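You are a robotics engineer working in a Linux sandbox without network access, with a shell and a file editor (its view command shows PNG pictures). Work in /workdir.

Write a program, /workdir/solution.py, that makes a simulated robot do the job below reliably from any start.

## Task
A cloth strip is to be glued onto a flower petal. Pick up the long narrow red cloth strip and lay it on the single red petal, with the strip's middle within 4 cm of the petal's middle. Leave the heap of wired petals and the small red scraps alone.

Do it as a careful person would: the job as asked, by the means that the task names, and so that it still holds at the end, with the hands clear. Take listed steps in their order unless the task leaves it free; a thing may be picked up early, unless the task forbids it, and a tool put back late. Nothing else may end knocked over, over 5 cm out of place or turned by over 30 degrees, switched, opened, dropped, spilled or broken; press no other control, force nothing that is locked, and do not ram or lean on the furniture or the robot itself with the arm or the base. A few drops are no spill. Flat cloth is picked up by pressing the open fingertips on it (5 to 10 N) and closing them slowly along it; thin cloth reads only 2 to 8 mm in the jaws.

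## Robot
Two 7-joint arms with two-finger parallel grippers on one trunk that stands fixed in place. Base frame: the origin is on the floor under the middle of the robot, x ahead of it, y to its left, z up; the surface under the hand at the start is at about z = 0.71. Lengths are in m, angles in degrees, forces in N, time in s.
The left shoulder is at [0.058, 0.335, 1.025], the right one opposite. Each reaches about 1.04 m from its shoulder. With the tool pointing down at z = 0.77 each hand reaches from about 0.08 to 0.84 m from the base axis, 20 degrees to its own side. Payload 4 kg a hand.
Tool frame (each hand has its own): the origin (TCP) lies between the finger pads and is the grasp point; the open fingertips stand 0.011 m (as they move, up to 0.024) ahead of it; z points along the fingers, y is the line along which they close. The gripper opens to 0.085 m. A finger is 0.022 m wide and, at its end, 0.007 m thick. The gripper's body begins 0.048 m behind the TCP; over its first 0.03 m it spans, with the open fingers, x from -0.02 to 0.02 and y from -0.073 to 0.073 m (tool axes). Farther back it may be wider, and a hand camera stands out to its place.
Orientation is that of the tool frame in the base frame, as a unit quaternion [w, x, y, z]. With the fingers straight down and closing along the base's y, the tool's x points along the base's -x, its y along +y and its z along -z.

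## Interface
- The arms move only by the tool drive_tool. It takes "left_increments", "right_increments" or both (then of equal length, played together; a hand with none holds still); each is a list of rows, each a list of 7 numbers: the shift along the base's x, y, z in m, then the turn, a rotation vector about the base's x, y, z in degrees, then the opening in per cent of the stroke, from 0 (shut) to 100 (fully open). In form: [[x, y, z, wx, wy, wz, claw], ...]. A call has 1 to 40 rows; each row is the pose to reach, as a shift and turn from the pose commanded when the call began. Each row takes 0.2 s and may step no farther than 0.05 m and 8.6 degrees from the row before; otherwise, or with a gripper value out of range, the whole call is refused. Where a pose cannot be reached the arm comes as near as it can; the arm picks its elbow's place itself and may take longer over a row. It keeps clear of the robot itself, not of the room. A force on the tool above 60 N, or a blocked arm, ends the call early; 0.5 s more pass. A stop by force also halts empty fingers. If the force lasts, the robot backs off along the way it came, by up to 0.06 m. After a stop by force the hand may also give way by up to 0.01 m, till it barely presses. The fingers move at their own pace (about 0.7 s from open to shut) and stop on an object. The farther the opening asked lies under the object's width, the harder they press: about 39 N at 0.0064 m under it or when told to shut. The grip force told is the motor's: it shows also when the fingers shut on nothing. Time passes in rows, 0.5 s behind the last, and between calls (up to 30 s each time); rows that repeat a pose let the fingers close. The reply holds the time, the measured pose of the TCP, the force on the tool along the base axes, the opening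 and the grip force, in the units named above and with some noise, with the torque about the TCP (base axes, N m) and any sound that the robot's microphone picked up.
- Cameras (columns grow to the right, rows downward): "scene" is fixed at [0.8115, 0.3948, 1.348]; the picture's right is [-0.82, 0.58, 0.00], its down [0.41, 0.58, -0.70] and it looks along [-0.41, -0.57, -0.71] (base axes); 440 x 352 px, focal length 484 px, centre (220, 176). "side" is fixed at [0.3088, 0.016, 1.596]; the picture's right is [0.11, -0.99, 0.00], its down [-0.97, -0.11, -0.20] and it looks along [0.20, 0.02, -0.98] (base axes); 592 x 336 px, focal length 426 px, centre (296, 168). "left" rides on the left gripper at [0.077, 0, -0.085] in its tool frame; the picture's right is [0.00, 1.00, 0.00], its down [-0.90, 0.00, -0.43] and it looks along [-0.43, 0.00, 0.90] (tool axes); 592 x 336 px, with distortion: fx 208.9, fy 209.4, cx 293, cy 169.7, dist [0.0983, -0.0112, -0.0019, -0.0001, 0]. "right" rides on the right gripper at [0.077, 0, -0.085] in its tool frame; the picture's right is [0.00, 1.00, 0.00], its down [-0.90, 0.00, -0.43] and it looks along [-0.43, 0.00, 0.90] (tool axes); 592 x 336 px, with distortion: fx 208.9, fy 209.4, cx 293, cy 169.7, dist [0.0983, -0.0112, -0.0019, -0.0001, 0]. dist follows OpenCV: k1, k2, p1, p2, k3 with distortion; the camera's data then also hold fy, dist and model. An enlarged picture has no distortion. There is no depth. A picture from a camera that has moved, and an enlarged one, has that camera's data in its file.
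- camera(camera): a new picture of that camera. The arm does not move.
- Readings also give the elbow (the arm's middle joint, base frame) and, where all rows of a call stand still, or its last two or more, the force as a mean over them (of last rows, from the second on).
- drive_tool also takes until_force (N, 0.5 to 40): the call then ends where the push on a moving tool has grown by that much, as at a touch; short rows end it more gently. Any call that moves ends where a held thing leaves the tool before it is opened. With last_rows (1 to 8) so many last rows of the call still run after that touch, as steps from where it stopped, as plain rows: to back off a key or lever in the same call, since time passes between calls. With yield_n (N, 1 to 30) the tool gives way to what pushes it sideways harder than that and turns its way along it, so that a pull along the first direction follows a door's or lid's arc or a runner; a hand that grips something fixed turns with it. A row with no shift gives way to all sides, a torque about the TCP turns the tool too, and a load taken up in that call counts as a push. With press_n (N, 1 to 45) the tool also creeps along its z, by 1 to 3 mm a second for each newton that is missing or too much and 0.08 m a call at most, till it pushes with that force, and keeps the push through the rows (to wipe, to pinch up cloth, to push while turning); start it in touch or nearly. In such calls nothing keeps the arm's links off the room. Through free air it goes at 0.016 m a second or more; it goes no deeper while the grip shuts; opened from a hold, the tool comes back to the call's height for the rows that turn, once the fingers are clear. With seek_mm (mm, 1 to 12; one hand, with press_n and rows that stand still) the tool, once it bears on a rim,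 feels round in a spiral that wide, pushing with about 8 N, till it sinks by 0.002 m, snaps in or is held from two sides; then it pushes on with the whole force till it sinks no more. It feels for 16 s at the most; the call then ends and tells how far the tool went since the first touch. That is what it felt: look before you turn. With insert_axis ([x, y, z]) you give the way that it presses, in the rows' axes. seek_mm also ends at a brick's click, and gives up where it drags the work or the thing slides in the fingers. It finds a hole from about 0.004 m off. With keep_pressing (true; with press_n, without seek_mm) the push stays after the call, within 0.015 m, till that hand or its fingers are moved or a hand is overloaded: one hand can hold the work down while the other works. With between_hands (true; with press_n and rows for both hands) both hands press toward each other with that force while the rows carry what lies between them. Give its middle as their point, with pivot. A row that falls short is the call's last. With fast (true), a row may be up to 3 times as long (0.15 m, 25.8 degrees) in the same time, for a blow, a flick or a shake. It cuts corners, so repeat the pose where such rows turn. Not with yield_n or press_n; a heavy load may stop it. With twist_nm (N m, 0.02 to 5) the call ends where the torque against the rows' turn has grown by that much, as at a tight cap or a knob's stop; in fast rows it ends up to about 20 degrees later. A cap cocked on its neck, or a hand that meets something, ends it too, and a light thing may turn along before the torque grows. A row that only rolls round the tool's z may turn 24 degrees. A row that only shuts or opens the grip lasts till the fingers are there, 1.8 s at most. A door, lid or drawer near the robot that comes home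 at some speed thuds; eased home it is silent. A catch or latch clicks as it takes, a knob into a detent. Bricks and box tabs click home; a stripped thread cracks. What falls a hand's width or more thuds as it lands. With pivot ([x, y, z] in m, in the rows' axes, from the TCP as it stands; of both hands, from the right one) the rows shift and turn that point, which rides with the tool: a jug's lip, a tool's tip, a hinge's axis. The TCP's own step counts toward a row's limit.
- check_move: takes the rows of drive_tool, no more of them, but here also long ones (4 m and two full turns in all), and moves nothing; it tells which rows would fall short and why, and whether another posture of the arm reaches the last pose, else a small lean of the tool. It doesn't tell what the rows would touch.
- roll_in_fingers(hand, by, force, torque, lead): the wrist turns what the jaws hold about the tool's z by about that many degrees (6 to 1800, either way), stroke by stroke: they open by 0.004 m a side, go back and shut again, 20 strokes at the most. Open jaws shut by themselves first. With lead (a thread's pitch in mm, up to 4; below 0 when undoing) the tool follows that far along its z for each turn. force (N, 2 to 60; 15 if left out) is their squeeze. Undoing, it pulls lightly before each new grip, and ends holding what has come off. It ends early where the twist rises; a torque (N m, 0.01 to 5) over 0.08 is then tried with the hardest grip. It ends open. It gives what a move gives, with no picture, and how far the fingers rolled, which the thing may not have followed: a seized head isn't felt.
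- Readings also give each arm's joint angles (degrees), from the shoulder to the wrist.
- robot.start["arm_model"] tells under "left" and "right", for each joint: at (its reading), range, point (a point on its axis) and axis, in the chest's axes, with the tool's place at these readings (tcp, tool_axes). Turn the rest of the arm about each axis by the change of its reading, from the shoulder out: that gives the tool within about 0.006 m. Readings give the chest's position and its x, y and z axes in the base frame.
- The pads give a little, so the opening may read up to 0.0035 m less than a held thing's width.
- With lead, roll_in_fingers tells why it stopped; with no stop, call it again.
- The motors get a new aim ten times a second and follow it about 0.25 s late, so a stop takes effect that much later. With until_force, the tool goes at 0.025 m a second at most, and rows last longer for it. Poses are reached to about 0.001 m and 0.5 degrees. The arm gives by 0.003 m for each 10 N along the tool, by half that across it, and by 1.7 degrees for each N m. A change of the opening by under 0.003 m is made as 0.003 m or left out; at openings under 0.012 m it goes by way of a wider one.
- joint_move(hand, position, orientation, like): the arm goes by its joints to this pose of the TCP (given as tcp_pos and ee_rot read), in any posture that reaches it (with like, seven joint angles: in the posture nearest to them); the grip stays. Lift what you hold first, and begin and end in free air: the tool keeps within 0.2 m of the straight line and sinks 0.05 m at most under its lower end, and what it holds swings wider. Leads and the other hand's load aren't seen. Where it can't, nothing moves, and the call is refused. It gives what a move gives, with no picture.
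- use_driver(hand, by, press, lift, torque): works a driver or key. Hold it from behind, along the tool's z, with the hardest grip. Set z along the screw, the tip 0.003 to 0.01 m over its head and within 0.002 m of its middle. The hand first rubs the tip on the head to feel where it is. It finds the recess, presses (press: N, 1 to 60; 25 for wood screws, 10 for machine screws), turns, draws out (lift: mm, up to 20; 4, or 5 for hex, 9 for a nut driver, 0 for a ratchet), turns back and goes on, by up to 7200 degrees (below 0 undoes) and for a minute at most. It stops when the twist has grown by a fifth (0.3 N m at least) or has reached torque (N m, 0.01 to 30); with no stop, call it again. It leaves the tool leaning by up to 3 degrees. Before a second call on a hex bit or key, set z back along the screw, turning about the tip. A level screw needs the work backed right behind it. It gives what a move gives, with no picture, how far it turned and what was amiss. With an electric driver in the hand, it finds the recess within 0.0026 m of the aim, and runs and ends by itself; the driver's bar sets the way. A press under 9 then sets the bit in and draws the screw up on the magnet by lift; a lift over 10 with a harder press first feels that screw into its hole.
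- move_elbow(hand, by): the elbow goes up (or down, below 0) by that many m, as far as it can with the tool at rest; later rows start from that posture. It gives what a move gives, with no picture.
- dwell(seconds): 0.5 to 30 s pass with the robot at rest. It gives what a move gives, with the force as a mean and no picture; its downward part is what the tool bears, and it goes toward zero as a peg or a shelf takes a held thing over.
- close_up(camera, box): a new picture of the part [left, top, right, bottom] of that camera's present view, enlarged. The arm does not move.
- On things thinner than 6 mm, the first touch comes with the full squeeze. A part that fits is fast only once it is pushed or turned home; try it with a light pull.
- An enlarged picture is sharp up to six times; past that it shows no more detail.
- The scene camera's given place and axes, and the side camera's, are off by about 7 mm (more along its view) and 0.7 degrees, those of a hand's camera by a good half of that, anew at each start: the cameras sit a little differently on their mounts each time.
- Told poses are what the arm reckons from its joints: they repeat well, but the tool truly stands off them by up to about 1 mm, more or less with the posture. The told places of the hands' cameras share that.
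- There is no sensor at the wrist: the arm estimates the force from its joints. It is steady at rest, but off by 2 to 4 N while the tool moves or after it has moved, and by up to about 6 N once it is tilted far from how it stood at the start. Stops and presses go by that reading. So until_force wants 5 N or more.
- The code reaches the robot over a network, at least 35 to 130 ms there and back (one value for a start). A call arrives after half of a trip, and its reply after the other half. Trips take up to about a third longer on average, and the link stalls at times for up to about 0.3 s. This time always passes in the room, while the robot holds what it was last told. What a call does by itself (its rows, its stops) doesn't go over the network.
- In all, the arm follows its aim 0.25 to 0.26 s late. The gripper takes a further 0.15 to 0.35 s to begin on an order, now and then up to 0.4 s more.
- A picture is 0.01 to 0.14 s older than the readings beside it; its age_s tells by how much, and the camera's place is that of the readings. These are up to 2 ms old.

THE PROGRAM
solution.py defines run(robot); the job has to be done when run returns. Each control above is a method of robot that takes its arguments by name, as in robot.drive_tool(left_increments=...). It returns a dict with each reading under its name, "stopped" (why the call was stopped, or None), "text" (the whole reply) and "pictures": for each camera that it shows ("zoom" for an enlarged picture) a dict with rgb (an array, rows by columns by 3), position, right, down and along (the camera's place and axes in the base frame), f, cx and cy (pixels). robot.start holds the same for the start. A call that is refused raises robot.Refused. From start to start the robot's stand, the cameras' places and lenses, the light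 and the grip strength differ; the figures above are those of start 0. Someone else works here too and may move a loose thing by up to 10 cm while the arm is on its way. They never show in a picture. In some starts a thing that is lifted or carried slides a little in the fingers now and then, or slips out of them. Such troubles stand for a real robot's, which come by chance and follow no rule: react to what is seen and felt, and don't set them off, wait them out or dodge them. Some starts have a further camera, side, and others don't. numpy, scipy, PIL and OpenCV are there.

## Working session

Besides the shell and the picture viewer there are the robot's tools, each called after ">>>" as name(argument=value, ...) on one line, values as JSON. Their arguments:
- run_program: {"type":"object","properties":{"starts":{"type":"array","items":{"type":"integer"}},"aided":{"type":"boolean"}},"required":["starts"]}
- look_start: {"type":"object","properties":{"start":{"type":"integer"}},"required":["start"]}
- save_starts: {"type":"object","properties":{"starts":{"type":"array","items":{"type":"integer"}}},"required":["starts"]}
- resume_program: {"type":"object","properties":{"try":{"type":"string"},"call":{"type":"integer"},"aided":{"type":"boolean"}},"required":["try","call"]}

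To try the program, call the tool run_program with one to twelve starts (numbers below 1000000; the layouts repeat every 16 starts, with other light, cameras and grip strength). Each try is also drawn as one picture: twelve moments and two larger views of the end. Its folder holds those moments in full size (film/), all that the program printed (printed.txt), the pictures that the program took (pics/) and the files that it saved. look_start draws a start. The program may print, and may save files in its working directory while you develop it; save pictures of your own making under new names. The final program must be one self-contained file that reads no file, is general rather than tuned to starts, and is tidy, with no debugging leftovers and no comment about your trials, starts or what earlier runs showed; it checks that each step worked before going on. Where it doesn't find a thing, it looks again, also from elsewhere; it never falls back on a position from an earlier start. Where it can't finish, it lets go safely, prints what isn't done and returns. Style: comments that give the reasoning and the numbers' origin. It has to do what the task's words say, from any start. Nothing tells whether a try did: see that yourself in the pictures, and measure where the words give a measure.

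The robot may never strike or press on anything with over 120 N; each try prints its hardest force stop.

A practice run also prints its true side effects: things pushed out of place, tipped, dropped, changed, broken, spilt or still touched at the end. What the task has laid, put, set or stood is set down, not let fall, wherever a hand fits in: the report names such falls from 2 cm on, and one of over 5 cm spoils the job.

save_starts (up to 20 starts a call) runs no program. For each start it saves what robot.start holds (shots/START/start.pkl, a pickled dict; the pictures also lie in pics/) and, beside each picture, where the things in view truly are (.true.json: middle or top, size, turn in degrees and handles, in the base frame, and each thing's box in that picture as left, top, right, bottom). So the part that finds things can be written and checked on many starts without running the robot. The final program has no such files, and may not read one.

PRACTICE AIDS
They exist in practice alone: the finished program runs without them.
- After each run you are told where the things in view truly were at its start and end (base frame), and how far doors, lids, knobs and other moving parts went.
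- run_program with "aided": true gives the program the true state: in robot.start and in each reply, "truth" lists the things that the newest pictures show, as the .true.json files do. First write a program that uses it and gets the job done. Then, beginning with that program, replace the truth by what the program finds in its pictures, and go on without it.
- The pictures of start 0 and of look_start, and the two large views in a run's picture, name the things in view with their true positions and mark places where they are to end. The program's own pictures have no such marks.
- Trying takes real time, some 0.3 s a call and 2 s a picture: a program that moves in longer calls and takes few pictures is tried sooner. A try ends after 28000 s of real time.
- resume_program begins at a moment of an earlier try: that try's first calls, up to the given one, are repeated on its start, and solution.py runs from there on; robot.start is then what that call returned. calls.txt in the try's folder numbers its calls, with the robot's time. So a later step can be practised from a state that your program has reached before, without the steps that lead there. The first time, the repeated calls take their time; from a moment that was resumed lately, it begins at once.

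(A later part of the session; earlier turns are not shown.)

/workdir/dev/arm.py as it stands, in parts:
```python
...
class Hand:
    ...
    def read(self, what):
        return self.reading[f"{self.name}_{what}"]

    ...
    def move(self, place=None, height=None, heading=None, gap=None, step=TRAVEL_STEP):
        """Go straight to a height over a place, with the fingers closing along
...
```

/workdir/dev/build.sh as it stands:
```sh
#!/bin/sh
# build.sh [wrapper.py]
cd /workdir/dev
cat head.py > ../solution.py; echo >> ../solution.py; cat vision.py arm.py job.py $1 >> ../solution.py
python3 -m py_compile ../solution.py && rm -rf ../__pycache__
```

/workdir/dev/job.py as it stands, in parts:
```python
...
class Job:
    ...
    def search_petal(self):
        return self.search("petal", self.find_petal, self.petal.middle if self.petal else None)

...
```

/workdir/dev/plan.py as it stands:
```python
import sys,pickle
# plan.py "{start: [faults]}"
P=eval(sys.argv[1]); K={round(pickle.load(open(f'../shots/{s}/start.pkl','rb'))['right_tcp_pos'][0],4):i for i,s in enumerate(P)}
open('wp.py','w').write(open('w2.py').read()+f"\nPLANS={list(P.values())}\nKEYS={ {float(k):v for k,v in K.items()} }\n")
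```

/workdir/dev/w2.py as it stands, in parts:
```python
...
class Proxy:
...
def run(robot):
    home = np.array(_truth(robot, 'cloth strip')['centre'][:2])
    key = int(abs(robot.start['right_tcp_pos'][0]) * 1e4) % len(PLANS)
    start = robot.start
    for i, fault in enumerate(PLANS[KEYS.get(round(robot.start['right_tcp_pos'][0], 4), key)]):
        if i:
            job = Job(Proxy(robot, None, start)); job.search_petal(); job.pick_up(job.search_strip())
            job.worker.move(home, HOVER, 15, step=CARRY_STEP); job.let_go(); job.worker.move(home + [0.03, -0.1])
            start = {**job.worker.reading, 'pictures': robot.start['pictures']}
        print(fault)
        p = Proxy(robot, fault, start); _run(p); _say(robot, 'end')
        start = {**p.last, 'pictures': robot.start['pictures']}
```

>>> run_program(starts=[1,2,3], aided=true)

```text
start 1: the program crashed; ended at 62 s after 53 calls; force stops 0; side effects: none; picture: runs/010_start1/film.png
truly, at the start (base frame, m): cloth strip middle [0.4, -0.15, 0.711], its own corners [[0.481, -0.121, 0.711], [0.315, -0.165, 0.71], [0.319, -0.179, 0.71], [0.485, -0.135, 0.711]], 100% lying open; plain petal middle [0.411, 0.1, 0.712], its own corners [[0.344, 0.145, 0.71], [0.32, 0.068, 0.71], [0.462, 0.034, 0.71], [0.481, 0.149, 0.71]], 100% lying open; stem wire middle [0.703, 0.282, 0.721], turned -4.0 degrees; stem wire middle [0.7, 0.291, 0.721], turned -5.0 degrees; stem wire middle [0.703, 0.288, 0.721], turned -5.0 degrees; stem wire middle [0.711, 0.279, 0.721], turned -4.0 degrees; stem wire middle [0.69, 0.306, 0.721], turned -7.0 degrees; stem wire middle [0.711, 0.285, 0.721], turned -4.0 degrees; stem wire middle [0.687, 0.063, 0.728], turned -166.0 degrees; stem wire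 middle [0.689, 0.309, 0.721], turned -7.0 degrees; stem wire middle [0.706, 0.294, 0.721], turned -6.0 degrees; stem wire middle [0.7, 0.3, 0.721], turned -6.0 degrees; stem wire middle [0.7, 0.303, 0.721], turned -7.0 degrees; stem wire middle [0.706, 0.297, 0.721], turned -6.0 degrees; stem wire middle [0.692, 0.312, 0.721], turned -7.0 degrees; cloth offcut middle [0.722, -0.242, 0.721], its own corners [[0.711, -0.258, 0.72], [0.734, -0.242, 0.721], [0.733, -0.227, 0.72], [0.71, -0.243, 0.72]], 100% lying open
truly, at the end (base frame, m): cloth strip middle [0.407, 0.103, 0.714], its own corners [[0.484, 0.137, 0.712], [0.325, 0.083, 0.711], [0.33, 0.069, 0.711], [0.489, 0.123, 0.712]], 100% lying open; plain petal middle [0.408, 0.098, 0.712], its own corners [[0.341, 0.144, 0.71], [0.317, 0.068, 0.71], [0.458, 0.031, 0.71], [0.479, 0.147, 0.71]], 100% lying open; stem wire middle [0.687, 0.063, 0.728], turned -166.0 degrees; stem wire middle [0.689, 0.309, 0.721], turned -7.0 degrees; stem wire middle [0.69, 0.306, 0.721], turned -7.0 degrees; stem wire middle [0.692, 0.312, 0.721], turned -7.0 degrees; stem wire middle [0.703, 0.282, 0.721], turned -4.0 degrees; stem wire middle [0.7, 0.291, 0.721], turned -5.0 degrees; stem wire middle [0.703, 0.288, 0.721], turned -5.0 degrees; stem wire middle [0.7, 0.3, 0.721], turned -6.0 degrees; stem wire middle [0.7, 0.303, 0.721], turned -7.0 degrees; stem wire middle [0.711, 0.279, 0.721], turned -4.0 degrees; stem wire middle [0.706, 0.294, 0.721], turned -6.0 degrees; stem wire middle [0.706, 0.297, 0.721], turned -6.0 degrees; stem wire middle [0.711, 0.285, 0.721], turned -4.0 degrees; glue gun cord middle [0.755, -0.127, 0.731]
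('drop', 'carry', 0.3)
  dropped: strip [0.401, -0.083, 0.712] top 0.719 open 1.0 | petal [0.411, 0.1] h 73 | off 0.183
Setback: the strip slipped out of the fingers.
Done: the strip lies on the petal, 0.3 cm from its middle.
  end: strip [0.407, 0.103, 0.714] top 0.719 open 1.0 | petal [0.408, 0.098] h 72 | off 0.005
Traceback (most recent call last):
  File "solution.py", line 635, in run
    job = Job(Proxy(robot, None, start)); job.search_petal(); job.pick_up(job.search_strip())
                                                              ~~~~~~~~~~~^^^^^^^^^^^^^^^^^^^^
  File "solution.py", line 498, in pick_up
    strip = self.aim_at(strip)
  File "solution.py", line 486, in aim_at
    self.worker.move(strip.middle, LOOK, strip.heading)
    ~~~~~~~~~~~~~~~~^^^^^^^^^^^^^^^^^^^^^^^^^^^^^^^^^^^
  File "solution.py", line 347, in move
    raise Setback(f"the {self.name} hand stopped short ({self.reading['stopped']})")
<run_path>.Setback: the left hand stopped short (None)

start 2: the program crashed; ended at 71 s after 55 calls; force stops 0; side effects: none; picture: runs/010_start2/film.png
truly, at the start (base frame, m): cloth strip middle [0.45, -0.15, 0.711], its own corners [[0.531, -0.121, 0.711], [0.365, -0.165, 0.71], [0.369, -0.179, 0.71], [0.535, -0.135, 0.711]], 100% lying open; plain petal middle [0.461, 0.1, 0.712], its own corners [[0.394, 0.145, 0.71], [0.37, 0.068, 0.71], [0.512, 0.034, 0.71], [0.531, 0.149, 0.71]], 100% lying open; stem wire middle [0.753, 0.282, 0.721], turned -4.0 degrees; stem wire middle [0.75, 0.291, 0.721], turned -5.0 degrees; stem wire middle [0.74, 0.306, 0.721], turned -7.0 degrees; stem wire middle [0.753, 0.288, 0.721], turned -5.0 degrees; stem wire middle [0.739, 0.309, 0.721], turned -7.0 degrees; stem wire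 middle [0.761, 0.279, 0.721], turned -4.0 degrees; stem wire middle [0.75, 0.3, 0.721], turned -6.0 degrees; stem wire middle [0.742, 0.312, 0.721], turned -7.0 degrees; stem wire middle [0.75, 0.303, 0.721], turned -7.0 degrees; stem wire middle [0.761, 0.285, 0.721], turned -4.0 degrees; stem wire middle [0.756, 0.294, 0.721], turned -6.0 degrees; stem wire middle [0.756, 0.297, 0.721], turned -6.0 degrees; stem wire middle [0.737, 0.063, 0.728], turned -166.0 degrees; cloth offcut middle [0.772, -0.242, 0.721], its own corners [[0.761, -0.258, 0.72], [0.784, -0.242, 0.721], [0.783, -0.227, 0.72], [0.76, -0.243, 0.72]], 100% lying open
truly, at the end (base frame, m): cloth strip middle [0.457, 0.122, 0.714], its own corners [[0.532, 0.157, 0.711], [0.377, 0.1, 0.711], [0.382, 0.086, 0.711], [0.537, 0.143, 0.711]], 100% lying open; plain petal middle [0.454, 0.109, 0.712], its own corners [[0.387, 0.155, 0.71], [0.363, 0.078, 0.71], [0.505, 0.043, 0.71], [0.525, 0.158, 0.71]], 100% lying open; stem wire middle [0.737, 0.063, 0.728], turned -166.0 degrees; stem wire middle [0.753, 0.282, 0.721], turned -4.0 degrees; stem wire middle [0.75, 0.291, 0.721], turned -5.0 degrees; stem wire middle [0.74, 0.306, 0.721], turned -7.0 degrees; stem wire middle [0.753, 0.288, 0.721], turned -5.0 degrees; stem wire middle [0.739, 0.309, 0.721], turned -7.0 degrees; stem wire middle [0.761, 0.279, 0.721], turned -4.0 degrees; stem wire middle [0.742, 0.312, 0.721], turned -7.0 degrees; stem wire middle [0.75, 0.3, 0.721], turned -6.0 degrees; stem wire middle [0.75, 0.303, 0.721], turned -7.0 degrees; stem wire middle [0.761, 0.285, 0.721], turned -4.0 degrees; stem wire middle [0.756, 0.294, 0.721], turned -6.0 degrees; stem wire middle [0.756, 0.297, 0.721], turned -6.0 degrees
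truly, parts that move: glue gun switch turns from -12 (shut) to 12 (open) degrees: 12 at the start, 12 to 12 on the way, 12 at the end
('drop', 'carry', 0.6)
  dropped: strip [0.447, 0.021, 0.712] top 0.72 open 1.0 | petal [0.461, 0.1] h 73 | off 0.080
Setback: the strip slipped out of the fingers.
Done: the strip lies on the petal, 0.9 cm from its middle.
  end: strip [0.457, 0.122, 0.714] top 0.722 open 1.0 | petal [0.454, 0.109] h 73 | off 0.013
Traceback (most recent call last):
  File "solution.py", line 635, in run
    job = Job(Proxy(robot, None, start)); job.search_petal(); job.pick_up(job.search_strip())
                                                              ~~~~~~~~~~~^^^^^^^^^^^^^^^^^^^^
  File "solution.py", line 498, in pick_up
    strip = self.aim_at(strip)
  File "solution.py", line 486, in aim_at
    self.worker.move(strip.middle, LOOK, strip.heading)
    ~~~~~~~~~~~~~~~~^^^^^^^^^^^^^^^^^^^^^^^^^^^^^^^^^^^
  File "solution.py", line 347, in move
    raise Setback(f"the {self.name} hand stopped short ({self.reading['stopped']})")
<run_path>.Setback: the left hand stopped short (None)

start 3: the program crashed; ended at 71 s after 52 calls; force stops 0; side effects: none; picture: runs/010_start3/film.png
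truly, at the start (base frame, m): cloth strip middle [0.5, -0.15, 0.711], its own corners [[0.581, -0.121, 0.711], [0.415, -0.165, 0.71], [0.419, -0.179, 0.71], [0.585, -0.135, 0.711]], 100% lying open; plain petal middle [0.511, 0.1, 0.712], its own corners [[0.444, 0.145, 0.71], [0.42, 0.068, 0.71], [0.562, 0.034, 0.71], [0.581, 0.149, 0.71]], 100% lying open; stem wire middle [0.789, 0.309, 0.721], turned -7.0 degrees; stem wire middle [0.79, 0.306, 0.721], turned -7.0 degrees; stem wire middle [0.792, 0.312, 0.721], turned -7.0 degrees; cloth offcut middle [0.822, -0.242, 0.721], its own corners [[0.811, -0.258, 0.72], [0.834, -0.242, 0.721], [0.833, -0.227, 0.72], [0.81, -0.243, 0.72]], 100% lying open; stem wire middle [0.8, 0.291, 0.721], turned -5.0 degrees; stem wire middle [0.8, 0.303, 0.721], turned -7.0 degrees; stem wire middle [0.8, 0.3, 0.721], turned -6.0 degrees; stem wire middle [0.803, 0.282, 0.721], turned -4.0 degrees; stem wire middle [0.803, 0.288, 0.721], turned -5.0 degrees; cloth offcut middle [0.825, -0.221, 0.721], its own corners [[0.81, -0.229, 0.72], [0.838, -0.225, 0.721], [0.839, -0.212, 0.72], [0.811, -0.217, 0.72]], 100% lying open; stem wire middle [0.806, 0.294, 0.721], turned -6.0 degrees; stem wire middle [0.806, 0.297, 0.721], turned -6.0 degrees; stem wire middle [0.811, 0.279, 0.721], turned -4.0 degrees; stem wire middle [0.811, 0.285, 0.721], turned -4.0 degrees
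truly, at the end (base frame, m): cloth strip middle [0.507, 0.106, 0.714], its own corners [[0.582, 0.14, 0.712], [0.427, 0.087, 0.711], [0.432, 0.072, 0.711], [0.587, 0.126, 0.712]], 100% lying open; plain petal middle [0.508, 0.099, 0.712], its own corners [[0.44, 0.144, 0.71], [0.417, 0.067, 0.71], [0.559, 0.033, 0.71], [0.578, 0.149, 0.71]], 100% lying open; stem wire middle [0.787, 0.063, 0.728], turned -166.0 degrees; stem wire middle [0.803, 0.282, 0.721], turned -4.0 degrees; stem wire middle [0.8, 0.291, 0.721], turned -5.0 degrees; stem wire middle [0.79, 0.306, 0.721], turned -7.0 degrees; stem wire middle [0.803, 0.288, 0.721], turned -5.0 degrees; stem wire middle [0.789, 0.309, 0.721], turned -7.0 degrees; stem wire middle [0.811, 0.279, 0.721], turned -4.0 degrees; stem wire middle [0.8, 0.3, 0.721], turned -6.0 degrees; stem wire middle [0.792, 0.312, 0.721], turned -7.0 degrees; stem wire middle [0.8, 0.303, 0.721], turned -7.0 degrees; stem wire middle [0.811, 0.285, 0.721], turned -4.0 degrees; stem wire middle [0.806, 0.297, 0.721], turned -6.0 degrees; glue gun cord middle [0.855, -0.127, 0.731]
truly, parts that move: glue stick in the gun slides from 0 (shut) to 90 (open) mm: -0 at the start, -0 to -0 on the way, -0 at the end
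('drop', 'lift', 1.0)
  dropped: strip [0.501, -0.155, 0.712] top 0.72 open 1.0 | petal [0.511, 0.1] h 73 | off 0.255
Setback: the strip slipped out of the fingers.
Done: the strip lies on the petal, 0.6 cm from its middle.
  end: strip [0.507, 0.106, 0.714] top 0.722 open 1.0 | petal [0.508, 0.099] h 73 | off 0.007
Traceback (most recent call last):
  File "solution.py", line 635, in run
    job = Job(Proxy(robot, None, start)); job.search_petal(); job.pick_up(job.search_strip())
                                                              ~~~~~~~~~~~^^^^^^^^^^^^^^^^^^^^
  File "solution.py", line 498, in pick_up
    strip = self.aim_at(strip)
  File "solution.py", line 486, in aim_at
    self.worker.move(strip.middle, LOOK, strip.heading)
    ~~~~~~~~~~~~~~~~^^^^^^^^^^^^^^^^^^^^^^^^^^^^^^^^^^^
  File "solution.py", line 347, in move
    raise Setback(f"the {self.name} hand stopped short ({self.reading['stopped']})")
<run_path>.Setback: the left hand stopped short (None)
```

```bash
cd /workdir/dev && python3 - <<'EOF'
s=open('w2.py').read()
s=s.replace("job = Job(Proxy(robot, None, start)); job.search_petal()","job = Job(Proxy(robot, None, start))\n            if job.worker.name == 'left': job.worker, job.observer = job.observer, job.worker; job.cameras[:2] = ['right', 'left']\n            job.search_petal()")
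s=s.replace("job.worker.move(home + [0.03, -0.1])","job.worker.move(home + [0.08, -0.12])")
open('w2.py','w').write(s)
EOF
python3 plan.py "{4:[('drop','carry',0.7),('drop','carry',1.0),('drop','lower',0.4),('drop','lift',0.5)], 5:[('strip','approach',(0.07,-0.07)),('strip','descend',(0.05,0.013)),('strip','descend',(0.0,0.08)),('petal','carry',(0.03,0.09))], 9:[('petal','lower',(0.07,0.07)),('petal','carry',(-0.04,-0.09)),('petal','lower',(-0.09,-0.03))]}" && ./build.sh wp.py
```

```text
(no output)
```

>>> run_program(starts=[4,5,9], aided=true)

```text
start 4: the program ran to its end; ended at 163 s after 127 calls; force stops 0; side effects: petal was pushed out of place; picture: runs/011_start4/film.png
truly, at the start (base frame, m): cloth strip middle [0.4, -0.15, 0.711], its own corners [[0.481, -0.121, 0.711], [0.315, -0.165, 0.71], [0.319, -0.179, 0.71], [0.485, -0.135, 0.711]], 100% lying open; plain petal middle [0.411, 0.1, 0.712], its own corners [[0.344, 0.145, 0.71], [0.32, 0.068, 0.71], [0.462, 0.034, 0.71], [0.481, 0.149, 0.71]], 100% lying open; cloth offcut middle [0.722, -0.242, 0.721], its own corners [[0.711, -0.258, 0.72], [0.734, -0.242, 0.721], [0.733, -0.227, 0.72], [0.71, -0.243, 0.72]], 100% lying open; cloth offcut middle [0.725, -0.221, 0.721], its own corners [[0.71, -0.229, 0.72], [0.738, -0.225, 0.721], [0.739, -0.212, 0.72], [0.711, -0.217, 0.72]], 100% lying open; stem wire middle [0.703, 0.282, 0.721], turned -4.0 degrees; cloth offcut middle [0.743, -0.251, 0.721], its own corners [[0.731, -0.254, 0.721], [0.756, -0.265, 0.722], [0.755, -0.249, 0.722], [0.73, -0.237, 0.72]], 100% lying open; stem wire middle [0.7, 0.291, 0.721], turned -5.0 degrees; stem wire middle [0.703, 0.288, 0.721], turned -5.0 degrees; stem wire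 middle [0.69, 0.306, 0.721], turned -7.0 degrees; stem wire middle [0.711, 0.279, 0.721], turned -4.0 degrees; stem wire middle [0.689, 0.309, 0.721], turned -7.0 degrees; cloth offcut middle [0.743, -0.274, 0.721], its own corners [[0.736, -0.283, 0.72], [0.759, -0.275, 0.721], [0.75, -0.265, 0.721], [0.728, -0.274, 0.72]], 100% lying open; cloth offcut middle [0.729, -0.309, 0.721], its own corners [[0.711, -0.317, 0.72], [0.746, -0.312, 0.72], [0.747, -0.301, 0.72], [0.712, -0.305, 0.72]], 100% lying open; stem wire middle [0.7, 0.3, 0.721], turned -6.0 degrees; stem wire middle [0.711, 0.285, 0.721], turned -4.0 degrees; stem wire middle [0.706, 0.294, 0.721], turned -6.0 degrees
truly, at the end (base frame, m): cloth strip middle [0.402, -0.145, 0.715], its own corners [[0.478, -0.117, 0.712], [0.322, -0.158, 0.714], [0.326, -0.173, 0.714], [0.482, -0.131, 0.712]], 100% lying open; plain petal middle [0.398, -0.143, 0.716], its own corners [[0.418, -0.066, 0.718], [0.341, -0.067, 0.718], [0.355, -0.21, 0.728], [0.466, -0.194, 0.715]], 100% lying open; cloth offcut middle [0.722, -0.242, 0.721], its own corners [[0.711, -0.258, 0.72], [0.734, -0.242, 0.721], [0.733, -0.227, 0.72], [0.71, -0.243, 0.72]], 100% lying open; cloth offcut middle [0.725, -0.221, 0.721], its own corners [[0.71, -0.229, 0.72], [0.738, -0.225, 0.721], [0.739, -0.212, 0.72], [0.711, -0.217, 0.72]], 100% lying open; cloth offcut middle [0.729, -0.309, 0.721], its own corners [[0.711, -0.317, 0.72], [0.746, -0.312, 0.72], [0.747, -0.301, 0.72], [0.712, -0.305, 0.72]], 100% lying open; cloth offcut middle [0.743, -0.274, 0.721], its own corners [[0.736, -0.283, 0.72], [0.759, -0.275, 0.721], [0.75, -0.265, 0.721], [0.728, -0.274, 0.72]], 100% lying open; cloth offcut middle [0.743, -0.251, 0.721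], its own corners [[0.731, -0.254, 0.721], [0.756, -0.265, 0.722], [0.755, -0.249, 0.722], [0.73, -0.237, 0.72]], 100% lying open; cloth offcut middle [0.752, -0.23, 0.721], its own corners [[0.74, -0.243, 0.72], [0.767, -0.23, 0.72], [0.764, -0.217, 0.72], [0.737, -0.23, 0.72]], 100% lying open; cloth offcut middle [0.758, -0.251, 0.722], its own corners [[0.745, -0.257, 0.722], [0.767, -0.257, 0.722], [0.772, -0.245, 0.722], [0.75, -0.245, 0.722]], 100% lying open; cloth offcut middle [0.76, -0.266, 0.721], its own corners [[0.761, -0.279, 0.72], [0.772, -0.256, 0.721], [0.759, -0.253, 0.721], [0.748, -0.276, 0.72]], 100% lying open; cloth offcut middle [0.759, -0.207, 0.721], its own corners [[0.745, -0.208, 0.72], [0.767, -0.218, 0.72], [0.773, -0.207, 0.72], [0.751, -0.197, 0.72]], 100% lying open; cloth offcut middle [0.773, -0.255, 0.72], its own corners [[0.759, -0.243, 0.72], [0.773, -0.267, 0.72], [0.788, -0.266, 0.72], [0.774, -0.242, 0.72]], 100% lying open; cloth offcut middle [0.776, -0.24, 0.721], its own corners [[0.774, -0.251, 0.721], [0.791, -0.234, 0.721], [0.778, -0.23, 0.721], [0.761, -0.247, 0.721]], 100% lying open; glue gun cord middle [0.755, -0.127, 0.731]; cloth offcut middle [0.784, -0.229, 0.72], its own corners [[0.768, -0.232, 0.72], [0.797, -0.24, 0.72], [0.8, -0.226, 0.72], [0.771, -0.218, 0.72]], 100% lying open; cloth offcut middle [0.794, -0.205, 0.72], its own corners [[0.779, -0.211, 0.72], [0.809, -0.211, 0.72], [0.808, -0.2, 0.72], [0.778, -0.2, 0.72]], 100% lying open
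('drop', 'carry', 0.7)
  dropped: strip [0.397, 0.018, 0.712] top 0.72 open 1.0 | petal [0.411, 0.1] h 73 | off 0.083
Setback: the strip slipped out of the fingers.
Done: the strip lies on the petal, 0.4 cm from its middle.
  end: strip [0.408, 0.098, 0.714] top 0.72 open 1.0 | petal [0.406, 0.098] h 70 | off 0.002
('drop', 'carry', 1.0)
Done: the strip lies on the petal, 0.3 cm from its middle.
  end: strip [0.395, -0.147, 0.716] top 0.725 open 1.0 | petal [0.392, -0.144] h 2 | off 0.004
('drop', 'lower', 0.4)
Done: the strip lies on the petal, 0.3 cm from its middle.
  end: strip [0.398, -0.147, 0.716] top 0.725 open 1.0 | petal [0.394, -0.145] h 1 | off 0.004
('drop', 'lift', 0.5)
Done: the strip lies on the petal, 0.4 cm from its middle.
  end: strip [0.402, -0.145, 0.715] top 0.725 open 1.0 | petal [0.398, -0.143] h 1 | off 0.004

start 5: the program ran to its end; ended at 322 s after 229 calls; force stops 0; side effects: petal was pushed out of place; picture: runs/011_start5/film.png
truly, at the start (base frame, m): cloth strip middle [0.45, -0.15, 0.711], its own corners [[0.531, -0.12, 0.711], [0.365, -0.164, 0.71], [0.369, -0.179, 0.71], [0.535, -0.135, 0.711]], 100% lying open; plain petal middle [0.461, 0.1, 0.712], its own corners [[0.394, 0.145, 0.71], [0.37, 0.069, 0.71], [0.512, 0.034, 0.71], [0.531, 0.149, 0.71]], 100% lying open; cloth offcut middle [0.772, -0.242, 0.721], its own corners [[0.761, -0.258, 0.72], [0.784, -0.242, 0.721], [0.783, -0.227, 0.72], [0.76, -0.243, 0.72]], 100% lying open; cloth offcut middle [0.775, -0.221, 0.721], its own corners [[0.76, -0.229, 0.72], [0.788, -0.225, 0.721], [0.789, -0.212, 0.72], [0.761, -0.217, 0.72]], 100% lying open; cloth offcut middle [0.779, -0.309, 0.721], its own corners [[0.761, -0.316, 0.72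], [0.796, -0.312, 0.72], [0.797, -0.301, 0.72], [0.762, -0.305, 0.72]], 100% lying open; cloth offcut middle [0.793, -0.251, 0.721], its own corners [[0.781, -0.253, 0.721], [0.806, -0.265, 0.722], [0.805, -0.249, 0.722], [0.78, -0.237, 0.72]], 100% lying open; cloth offcut middle [0.793, -0.274, 0.721], its own corners [[0.787, -0.283, 0.72], [0.809, -0.275, 0.721], [0.8, -0.265, 0.721], [0.778, -0.273, 0.72]], 100% lying open; cloth offcut middle [0.802, -0.23, 0.721], its own corners [[0.79, -0.243, 0.72], [0.817, -0.23, 0.72], [0.814, -0.217, 0.72], [0.787, -0.23, 0.72]], 100% lying open; cloth offcut middle [0.808, -0.251, 0.722], its own corners [[0.795, -0.257, 0.722], [0.817, -0.257, 0.722], [0.822, -0.245, 0.722], [0.8, -0.245, 0.722]], 100% lying open; cloth offcut middle [0.81, -0.266, 0.721], its own corners [[0.811, -0.279, 0.72], [0.822, -0.256, 0.721], [0.809, -0.253, 0.721], [0.798, -0.276, 0.72]], 100% lying open; cloth offcut middle [0.809, -0.207, 0.721], its own corners [[0.795, -0.207, 0.72], [0.817, -0.218, 0.72], [0.823, -0.207, 0.72], [0.801, -0.197, 0.72]], 100% lying open; cloth offcut middle [0.823, -0.255, 0.72], its own corners [[0.809, -0.243, 0.72], [0.823, -0.267, 0.72], [0.838, -0.266, 0.72], [0.824, -0.242, 0.72]], 100% lying open; cloth offcut middle [0.827, -0.24, 0.721], its own corners [[0.825, -0.251, 0.721], [0.842, -0.234, 0.721], [0.829, -0.23, 0.721], [0.812, -0.247, 0.721]], 100% lying open; glue gun cord middle [0.805, -0.127, 0.731]; cloth offcut middle [0.834, -0.229, 0.72], its own corners [[0.818, -0.232, 0.72], [0.847, -0.239, 0.72], [0.85, -0.226, 0.72], [0.821, -0.218, 0.72]], 100% lying open; stem wire middle [0.737, 0.064, 0.728], turned -166.0 degrees
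truly, at the end (base frame, m): cloth strip middle [0.486, 0.19, 0.717], its own corners [[0.553, 0.176, 0.715], [0.423, 0.227, 0.713], [0.416, 0.213, 0.713], [0.549, 0.161, 0.716]], 100% lying open; plain petal middle [0.487, 0.191, 0.712], its own corners [[0.42, 0.238, 0.71], [0.395, 0.161, 0.71], [0.536, 0.124, 0.713], [0.558, 0.239, 0.71]], 100% lying open; stem wire middle [0.737, 0.064, 0.728], turned -166.0 degrees; stem wire middle [0.74, 0.306, 0.721], turned -7.0 degrees; stem wire middle [0.739, 0.309, 0.721], turned -7.0 degrees; stem wire middle [0.75, 0.291, 0.721], turned -5.0 degrees; stem wire middle [0.753, 0.282, 0.721], turned -4.0 degrees; stem wire middle [0.742, 0.312, 0.721], turned -7.0 degrees; stem wire middle [0.753, 0.288, 0.721], turned -5.0 degrees; stem wire middle [0.75, 0.3, 0.721], turned -6.0 degrees; stem wire middle [0.75, 0.303, 0.721], turned -7.0 degrees; stem wire middle [0.761, 0.279, 0.721], turned -4.0 degrees; stem wire middle [0.756, 0.294, 0.721], turned -6.0 degrees; stem wire middle [0.756, 0.297, 0.721], turned -6.0 degrees; stem wire middle [0.761, 0.285, 0.721], turned -4.0 degrees
truly, parts that move: glue stick in the gun slides from 0 (shut) to 90 (open) mm: -0 at the start, -0 to -0 on the way, -0 at the end
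('strip', 'approach', (0.07, -0.07))
  dragged: strip [0.481, -0.202, 0.711] top 0.712 open 1.0 | petal [0.461, 0.1] h 72 | off 0.303
Done: the strip lies on the petal, 0.6 cm from its middle.
  end: strip [0.451, 0.094, 0.714] top 0.719 open 1.0 | petal [0.458, 0.1] h 70 | off 0.009
('strip', 'descend', (0.05, 0.013))
  dragged: strip [0.491, -0.136, 0.712] top 0.715 open 1.0 | petal [0.465, 0.104] h 70 | off 0.241
Setback: the strip is no longer under the fingers.
Done: the strip lies on the petal, 0.5 cm from its middle.
  end: strip [0.461, 0.107, 0.715] top 0.724 open 1.0 | petal [0.457, 0.102] h 70 | off 0.006
('strip', 'descend', (0.0, 0.08))
  dragged: strip [0.434, -0.069, 0.713] top 0.725 open 1.0 | petal [0.457, 0.101] h 74 | off 0.172
Setback: the strip is no longer under the fingers.
Done: the strip lies on the petal, 0.1 cm from its middle.
  end: strip [0.454, 0.106, 0.716] top 0.735 open 1.0 | petal [0.455, 0.101] h 72 | off 0.005
('petal', 'carry', (0.03, 0.09))
  dragged: strip [0.445, -0.148, 0.775] top 0.811 open 0.66 | petal [0.488, 0.192] h 73 | off 0.343
Done: the strip lies on the petal, 0.2 cm from its middle.
  end: strip [0.486, 0.19, 0.717] top 0.735 open 1.0 | petal [0.487, 0.191] h 72 | off 0.001

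start 9: the program ran to its end; ended at 258 s after 172 calls; force stops 0; side effects: petal was pushed out of place; picture: runs/011_start9/film.png
truly, at the start (base frame, m): cloth strip middle [0.5, -0.15, 0.711], its own corners [[0.581, -0.121, 0.711], [0.415, -0.165, 0.71], [0.419, -0.179, 0.71], [0.585, -0.135, 0.711]], 100% lying open; plain petal middle [0.511, 0.1, 0.712], its own corners [[0.444, 0.145, 0.71], [0.42, 0.068, 0.71], [0.562, 0.034, 0.71], [0.581, 0.149, 0.71]], 100% lying open; cloth offcut middle [0.822, -0.242, 0.721], its own corners [[0.811, -0.258, 0.72], [0.834, -0.242, 0.721], [0.833, -0.227, 0.72], [0.81, -0.243, 0.72]], 100% lying open; cloth offcut middle [0.825, -0.221, 0.721], its own corners [[0.81, -0.229, 0.72], [0.838, -0.225, 0.721], [0.839, -0.212, 0.72], [0.811, -0.217, 0.72]], 100% lying open; cloth offcut middle [0.829, -0.309, 0.721], its own corners [[0.811, -0.317, 0.72], [0.846, -0.312, 0.72], [0.847, -0.301, 0.72], [0.812, -0.305, 0.72]], 100% lying open; cloth offcut middle [0.843, -0.251, 0.721], its own corners [[0.831, -0.254, 0.721], [0.856, -0.265, 0.722], [0.855, -0.249, 0.722], [0.83, -0.237, 0.72]], 100% lying open; cloth offcut middle [0.843, -0.274, 0.721], its own corners [[0.836, -0.283, 0.72], [0.859, -0.275, 0.721], [0.85, -0.265, 0.721], [0.828, -0.274, 0.72]], 100% lying open; cloth offcut middle [0.852, -0.23, 0.721], its own corners [[0.84, -0.243, 0.72], [0.867, -0.23, 0.72], [0.864, -0.217, 0.72], [0.837, -0.23, 0.72]], 100% lying open; cloth offcut middle [0.858, -0.251, 0.722], its own corners [[0.845, -0.257, 0.722], [0.867, -0.257, 0.722], [0.872, -0.245, 0.722], [0.85, -0.245, 0.722]], 100% lying open; cloth offcut middle [0.86, -0.266, 0.721], its own corners [[0.861, -0.279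, 0.72], [0.872, -0.256, 0.721], [0.859, -0.253, 0.721], [0.848, -0.276, 0.72]], 100% lying open; cloth offcut middle [0.859, -0.207, 0.721], its own corners [[0.845, -0.208, 0.72], [0.867, -0.218, 0.72], [0.873, -0.207, 0.72], [0.851, -0.197, 0.72]], 100% lying open; glue gun cord middle [0.855, -0.127, 0.731]; cloth offcut middle [0.873, -0.255, 0.72], its own corners [[0.859, -0.243, 0.72], [0.873, -0.267, 0.72], [0.888, -0.266, 0.72], [0.874, -0.242, 0.72]], 100% lying open; cloth offcut middle [0.876, -0.24, 0.721], its own corners [[0.874, -0.251, 0.721], [0.891, -0.234, 0.721], [0.878, -0.23, 0.721], [0.861, -0.247, 0.721]], 100% lying open; cloth offcut middle [0.884, -0.229, 0.72], its own corners [[0.868, -0.232, 0.72], [0.897, -0.24, 0.72], [0.9, -0.226, 0.72], [0.871, -0.218, 0.72]], 100% lying open; cloth offcut middle [0.894, -0.205, 0.72], its own corners [[0.879, -0.211, 0.72], [0.909, -0.211, 0.72], [0.908, -0.2, 0.72], [0.878, -0.2, 0.72]], 100% lying open
truly, at the end (base frame, m): cloth strip middle [0.439, 0.049, 0.714], its own corners [[0.517, 0.08, 0.712], [0.357, 0.032, 0.709], [0.361, 0.018, 0.71], [0.521, 0.066, 0.713]], 100% lying open; plain petal middle [0.442, 0.044, 0.711], its own corners [[0.374, 0.088, 0.709], [0.352, 0.011, 0.705], [0.494, -0.021, 0.711], [0.511, 0.095, 0.71]], 100% lying open; stem wire middle [0.787, 0.063, 0.728], turned -166.0 degrees
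('petal', 'lower', (0.07, 0.07))
  dragged: strip [0.504, -0.197, 0.764] top 0.798 open 0.72 | petal [0.581, 0.17] h 73 | off 0.375
Done: the strip lies on the petal, 0.4 cm from its middle.
  end: strip [0.578, 0.175, 0.713] top 0.716 open 1.0 | petal [0.582, 0.169] h 72 | off 0.007
('petal', 'carry', (-0.04, -0.09))
  dragged: strip [0.49, -0.146, 0.769] top 0.803 open 0.72 | petal [0.542, 0.079] h 70 | off 0.231
Done: the strip lies on the petal, 0.9 cm from its middle.
  end: strip [0.537, 0.081, 0.714] top 0.722 open 1.0 | petal [0.531, 0.075] h 71 | off 0.008
('petal', 'lower', (-0.09, -0.03))
  dragged: strip [0.526, -0.196, 0.773] top 0.807 open 0.69 | petal [0.443, 0.045] h 74 | off 0.255
Done: the strip lies on the petal, 0.5 cm from its middle.
  end: strip [0.439, 0.049, 0.714] top 0.719 open 1.0 | petal [0.442, 0.044] h 74 | off 0.006
```

```bash
cd /workdir && cat dev/build.sh && cat dev/head.py && cat dev/vision.py
```

```text
#!/bin/sh
# build.sh [wrapper.py]
cd /workdir/dev
cat head.py > ../solution.py; echo >> ../solution.py; cat vision.py arm.py job.py $1 >> ../solution.py
python3 -m py_compile ../solution.py && rm -rf ../__pycache__
"""Lay the long red cloth strip on the single red petal.

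The hand on the strip's side pinches the strip at its middle, carries it low
to the petal's middle and spreads it out there; the other hand stands aside
and lends its camera. Every round starts with a look at how things lie, so a
missed pinch, a slip or a thing that was moved is put right by the next round.

Lengths are in m, angles in degrees, forces in N, all in the base frame.
"""
from contextlib import suppress
from dataclasses import dataclass
from math import ceil
from typing import Optional

import cv2
import numpy as np
from scipy import ndimage
from scipy.spatial.transform import Rotation

# The job
CLOSE_ENOUGH = 0.03  # the task's 4 cm, less 1 cm for the error of measuring it
ATTEMPTS = 7         # room for each kind of setback to happen once or twice
SAME_THING = 0.15    # a thing is moved by 10 cm at most; the rest is camera error

# The table, and the part of it that the hands can reach (0.84 m at most)
TABLE_Z = 0.71
WORK_AREA = np.array([[0.10, -0.60], [0.90, 0.60]])
PIXEL = 0.001

# The strip measures 172 x 15 mm, the petal's outline 0.023 m^2. The limits
# allow for blur and for a few per cent of error in a camera's scale.
STRIP_LENGTH = (0.14, 0.21)
STRIP_WIDTH = (0.003, 0.026)
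SHORTEST_STRIP = 0.06     # folded in two or partly hidden; the scraps are 4 cm long
PETAL_AREA = (0.019, 0.027)
BROADER_THAN_STRIP = 29   # pixels: twice its width, a sixth of the petal's

# Colours, on the scales that TopView defines
RED = 0.2       # the grey table has about 0, the red cloth 0.3 to 0.7
STRIP_RED = 0.26  # a whole strip is redder than the pink bag beside the table
PETAL_RED = 0.34  # and the petal's cloth is redder still
WOODEN = 0.09   # grey stays under this in any colour cast, wood doesn't
PALER = 6.5     # the strip is 12 to 30 levels paler than the petal, grain up to 6

# The robot, from its description
STROKE = 0.085
FINGERTIP = 0.024   # nearly shut fingertips stand so far ahead of the TCP
SHOULDER = np.array([0.058, 0.335, 1.025])  # the left one
HAND_LENGTH = 0.31  # wrist to TCP
ARM_LENGTH = 0.725  # shoulder to wrist: the reach of 1.04 less the hand, not quite straight
FINGERS_DOWN = Rotation.from_euler("y", 180, degrees=True)  # closing along y
EMPTY = 0.0005      # empty jaws shut to 0; a fold of the strip reads 1 mm or more

# Heights of the fingertips over the table
NEAR = 0.012     # from here on the hand feels its way down
HOVER = 0.08     # the halves of the strip, hanging from a pinch, just clear the petal's rim
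LOOK = 0.18      # the hand's camera shows the whole petal, and little shadow on it
OVERVIEW = 0.27  # it shows a metre of the table; well above the heap

# Lengths of the rows, which take 0.2 s each
TRAVEL_STEP = 0.04    # within the 0.05 allowed
TURN_STEP = 8         # within the 8.6 allowed
CARRY_STEP = 0.02     # 0.1 m/s, so that the hanging halves don't swing
LIFT_STEP = 0.01
LOWERING_STEP = 0.006  # gives the halves time to slide outward
TOUCH_STEP = 0.002

# Pinches as (opening, press, shift across the strip), the next one after each
# miss. 30 mm gathers a fold that holds and yet lies flat again. The later ones
# gather more, press harder (5 to 10 N suit cloth) and allow for a wrong aim.
PINCHES = [(0.03, 7, 0), (0.04, 9, 0), (0.04, 9, 0.008), (0.04, 9, -0.008)]
# ---------------------------------------------------------------- seeing

@dataclass
class Petal:
    middle: np.ndarray  # x, y
    heading: float      # of its long axis, from the base's x
    size: float         # the area of its convex outline
    whole: bool         # of full size, and not cut by the picture's edge
    on_table: bool      # with grey table all round it


@dataclass
class Strip:
    line: np.ndarray        # points along its centre line, a pixel apart
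    petal: Optional[Petal]  # what its middle lies on, as the same picture shows it
    on_table: bool

    @property
    def size(self):
        return len(self.line) * PIXEL

    @property
    def whole(self):
        return self.size >= STRIP_LENGTH[0] and (self.petal is None or self.petal.whole)

    @property
    def middle(self):
        return self.line[len(self.line) // 2]

    @property
    def heading(self):
        """Its direction over the middle 5 cm, about what a pinch gathers."""
        half = len(self.line) // 2
        return heading_of(self.line[half + 25] - self.line[half - 25])

    @property
    def offset(self):
        """From the petal's middle. Both are in one picture, so the camera's error cancels."""
        return distance(self.middle, self.petal.middle) if self.petal else np.inf


def heading_of(vector):
    return float(np.degrees(np.arctan2(vector[1], vector[0])))


def direction(heading):
    return np.array([np.cos(np.radians(heading)), np.sin(np.radians(heading))])


def distance(a, b):
    return float(np.linalg.norm(np.asarray(a)[:2] - np.asarray(b)[:2]))


def disc(size):
    return cv2.getStructuringElement(cv2.MORPH_ELLIPSE, (size, size))


def stroke(heading, size):
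    """A line through the middle of a square of that size."""
    middle, reach = size // 2, np.rint(size // 2 * direction(heading)).astype(int)
    return cv2.line(np.zeros((size, size), np.uint8), (middle - reach).tolist(), (middle + reach).tolist(), 1)


def blobs(mask, least):
    """The connected parts of a mask that have at least so many pixels."""
    count, labels, stats, _ = cv2.connectedComponentsWithStats(mask)
    return [(labels == i).astype(np.uint8) for i in range(1, count)
            if stats[i, cv2.CC_STAT_AREA] >= least]


def project(picture, points):
    """Columns and rows of base-frame points, and whether they are in view."""
    rays = points - picture["position"]
    depth = rays @ picture["along"]
    in_view = depth > 0.02
    depth = np.where(in_view, depth, 1.0)
    x, y = rays @ picture["right"] / depth, rays @ picture["down"] / depth
    r2 = x * x + y * y
    if picture.get("dist") is not None:
        in_view &= r2 < 3.0  # past the corners the lens model folds back
        k1, k2, p1, p2, k3 = picture["dist"]
        gain = 1 + r2 * (k1 + r2 * (k2 + r2 * k3))
        x, y = (x * gain + 2 * p1 * x * y + p2 * (r2 + 2 * x * x),
                y * gain + p1 * (r2 + 2 * y * y) + 2 * p2 * x * y)
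    column = picture["cx"] + picture["f"] * x
    row = picture["cy"] + picture.get("fy", picture["f"]) * y
    height, width = picture["rgb"].shape[:2]
    in_view &= (column >= 0) & (column <= width - 1) & (row >= 0) & (row <= height - 1)
    return column.astype(np.float32), row.astype(np.float32), in_view


class TopView:
    """A picture redrawn as the table seen from above, at 1 mm a pixel.

    Strip and petal are flat, so they show their true place, size and shape
    here, whichever camera took the picture.
    """

    def __init__(self, picture):
        x, y = np.meshgrid(*(np.arange(low, high, PIXEL) for low, high in zip(*WORK_AREA)))
        points = np.dstack([x, y, np.full_like(x, TABLE_Z)])
        column, row, seen = project(picture, points)
        # Rays flatter than 1 in 2 smear a small scrap out into a long streak.
        eye = picture["position"]
        seen &= np.hypot(x - eye[0], y - eye[1]) < 2 * (eye[2] - TABLE_Z)
        rgb = cv2.remap(np.ascontiguousarray(picture["rgb"]), column, row, cv2.INTER_LINEAR)
        r, g, b = cv2.split(cv2.GaussianBlur(rgb.astype(np.float32), (0, 0), 1.2))
        self.seen = seen
        # Red's lead over the other colours, as a share so that the light's
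        # strength cancels. Green over blue counts against it (wood, the orange
        # glue gun); the 50 keeps the grain in dark parts from counting.
        self.redness = (r - np.maximum(g, b) - 1.5 * np.maximum(g - b, 0)) / (r + 50)
        self.red = ((self.redness > RED) & seen).astype(np.uint8)
        self.paleness = (g + b) / 2
        self.wooden = (g - b) / (r + 50) > WOODEN
        self.broad = cv2.morphologyEx(self.red, cv2.MORPH_OPEN, disc(BROADER_THAN_STRIP))
        self.petal_mask = np.zeros_like(self.red)
        self.petals = self._find_petals()

    @staticmethod
    def place(pixels):
        """Base-frame x, y of (column, row) pixels."""
        return np.asarray(pixels, float) * PIXEL + WORK_AREA[0]

    @staticmethod
    def sample(image, places):
        """An image's values at base-frame places; 0 outside the work area."""
        column, row = ((np.asarray(places) - WORK_AREA[0]) / PIXEL).T
        return ndimage.map_coordinates(image, [row, column], order=0)

    def _on_table(self, blob):
        """The heap and the scraps lie on a wooden board, the two things that
        we want on the grey table: look at the 2 cm round the blob."""
        ring = cv2.dilate(blob, np.ones((41, 41), np.uint8)) > 0
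        ring &= self.seen & (cv2.dilate(self.red, disc(9)) == 0)  # less the blurred edges
        return not ring.any() or self.wooden[ring].mean() < 0.1

    def _is_cut(self, blob):
        return bool((~self.seen[cv2.dilate(blob, disc(9)) > 0]).any())

    def _find_petals(self):
        petals = []
        for blob in blobs(self.broad, 0.4 * PETAL_AREA[0] / PIXEL ** 2):
            # The convex outline closes the notch that a finger may hide.
            hull = cv2.convexHull(cv2.findNonZero(blob))
            moments = cv2.moments(hull)
            area = moments["m00"] * PIXEL ** 2
            if (area > PETAL_AREA[1] or blob.sum() < 0.8 * moments["m00"]
                    or np.median(self.redness[blob > 0]) < PETAL_RED):
                continue
            middle = self.place([moments["m10"] / moments["m00"], moments["m01"] / moments["m00"]])
            whole = area >= PETAL_AREA[0] and not self._is_cut(blob)
            petals.append(Petal(middle, self._long_axis(hull, middle), area, whole, self._on_table(blob)))
            self.petal_mask |= blob
        return petals

    def _long_axis(self, hull, middle):
        """The longest chord through the middle: the strip overhangs least there."""
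        inside = cv2.fillConvexPoly(np.zeros_like(self.red), hull, 1)
        steps = np.arange(-0.15, 0.15, PIXEL / 2)[:, None]
        chords = [float(self.sample(inside, middle + steps * direction(heading)).sum())
                  for heading in range(180)]
        return float(np.argmax(ndimage.gaussian_filter1d(chords, 6, mode="wrap")))

    def _pale_bands(self):
        """Where a strip lies on the petal: a band of its width with a sharp step
        along both edges, to the petal's deeper red or to the table. Light and
        shade change too softly to give both steps."""
        bands = np.zeros_like(self.red)
        if not self.petals:
            return bands
        left, top, width, height = cv2.boundingRect(cv2.dilate(self.petal_mask, disc(31)))
        box = np.s_[top:top + height, left:left + width]
        cloth = cv2.erode(self.red[box], disc(5)).astype(np.float32)  # its rim is mixed with grey
        for heading in range(0, 180, 15):
            # Against the grain, average the cloth over 11 mm along the band.
            short = stroke(heading, 11).astype(np.float32)
            count = cv2.filter2D(cloth, -1, short)
            pale = cv2.filter2D(cloth * self.paleness[box], -1, short) / np.maximum(count, 1)
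            pale[count < short.sum() / 2] = -255  # the table counts as a step down
            # 4 mm within and 4 mm outside each of the edges, which lie at 7.5 mm
            out_a, in_a, in_b, out_b = (
                np.roll(pale, np.rint(offset * direction(heading + 90)).astype(int), axis=(1, 0))
                for offset in (-11.5, -3.5, 3.5, 11.5))
            slope = in_b - in_a  # what the edge of a shadow adds to either step
            core = (np.minimum(in_a - out_a - slope, in_b - out_b + slope) > PALER).astype(np.uint8)
            # The lobes of the rim give both steps too, but not for 25 mm on end.
            bands[box] |= cv2.morphologyEx(core, cv2.MORPH_OPEN, stroke(heading, 25))
        return cv2.dilate(bands, disc(7)) & self.red  # from the core to the full width

    def strips(self):
        """Long narrow red things on the table, on the petal or across its rim."""
        # The petal's corners stick out of its broad part by a few mm.
        narrow = self.red & (1 - cv2.dilate(self.broad, disc(9)))
        marks = cv2.morphologyEx(narrow, cv2.MORPH_OPEN, disc(3)) | self._pale_bands()
        strips = []
        # The shadow of a crease or the petal's rim breaks the band for up to 2 cm.
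        for group in blobs(cv2.dilate(marks, disc(25)), 2000):
            blob = group & marks
            line = self._centre_line(self.place(cv2.findNonZero(blob)[:, 0]))
            length = len(line) * PIXEL
            width = blob.sum() * PIXEL ** 2 / length
            if (SHORTEST_STRIP <= length <= STRIP_LENGTH[1]
                    and STRIP_WIDTH[0] <= width <= STRIP_WIDTH[1]
                    and np.median(self.redness[blob > 0]) > STRIP_RED
                    and not self._is_cut(blob)):
                petal = self._petal_under(line[len(line) // 2])
                strips.append(Strip(line, petal, petal.on_table if petal else self._on_table(blob)))
        return strips

    def _petal_under(self, place):
        if not self.sample(self.petal_mask, [place])[0]:
            return None
        return min(self.petals, key=lambda petal: distance(petal.middle, place))

    @staticmethod
    def _centre_line(points):
        """A parabola through the points follows a bent or kinked strip too."""
        mean = points.mean(axis=0)
        axes = np.linalg.svd(points - mean, full_matrices=False)[2]
        along, across = axes @ (points - mean).T
        steps = np.linspace(along.min(), along.max(), 50)
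        curve = mean + np.c_[steps, np.polyval(np.polyfit(along, across, 2), steps)] @ axes
        arc = np.r_[0, np.cumsum(np.linalg.norm(np.diff(curve, axis=0), axis=1))]
        even = np.arange(0, arc[-1], PIXEL)
        return np.c_[np.interp(even, arc, curve[:, 0]), np.interp(even, arc, curve[:, 1])]
```

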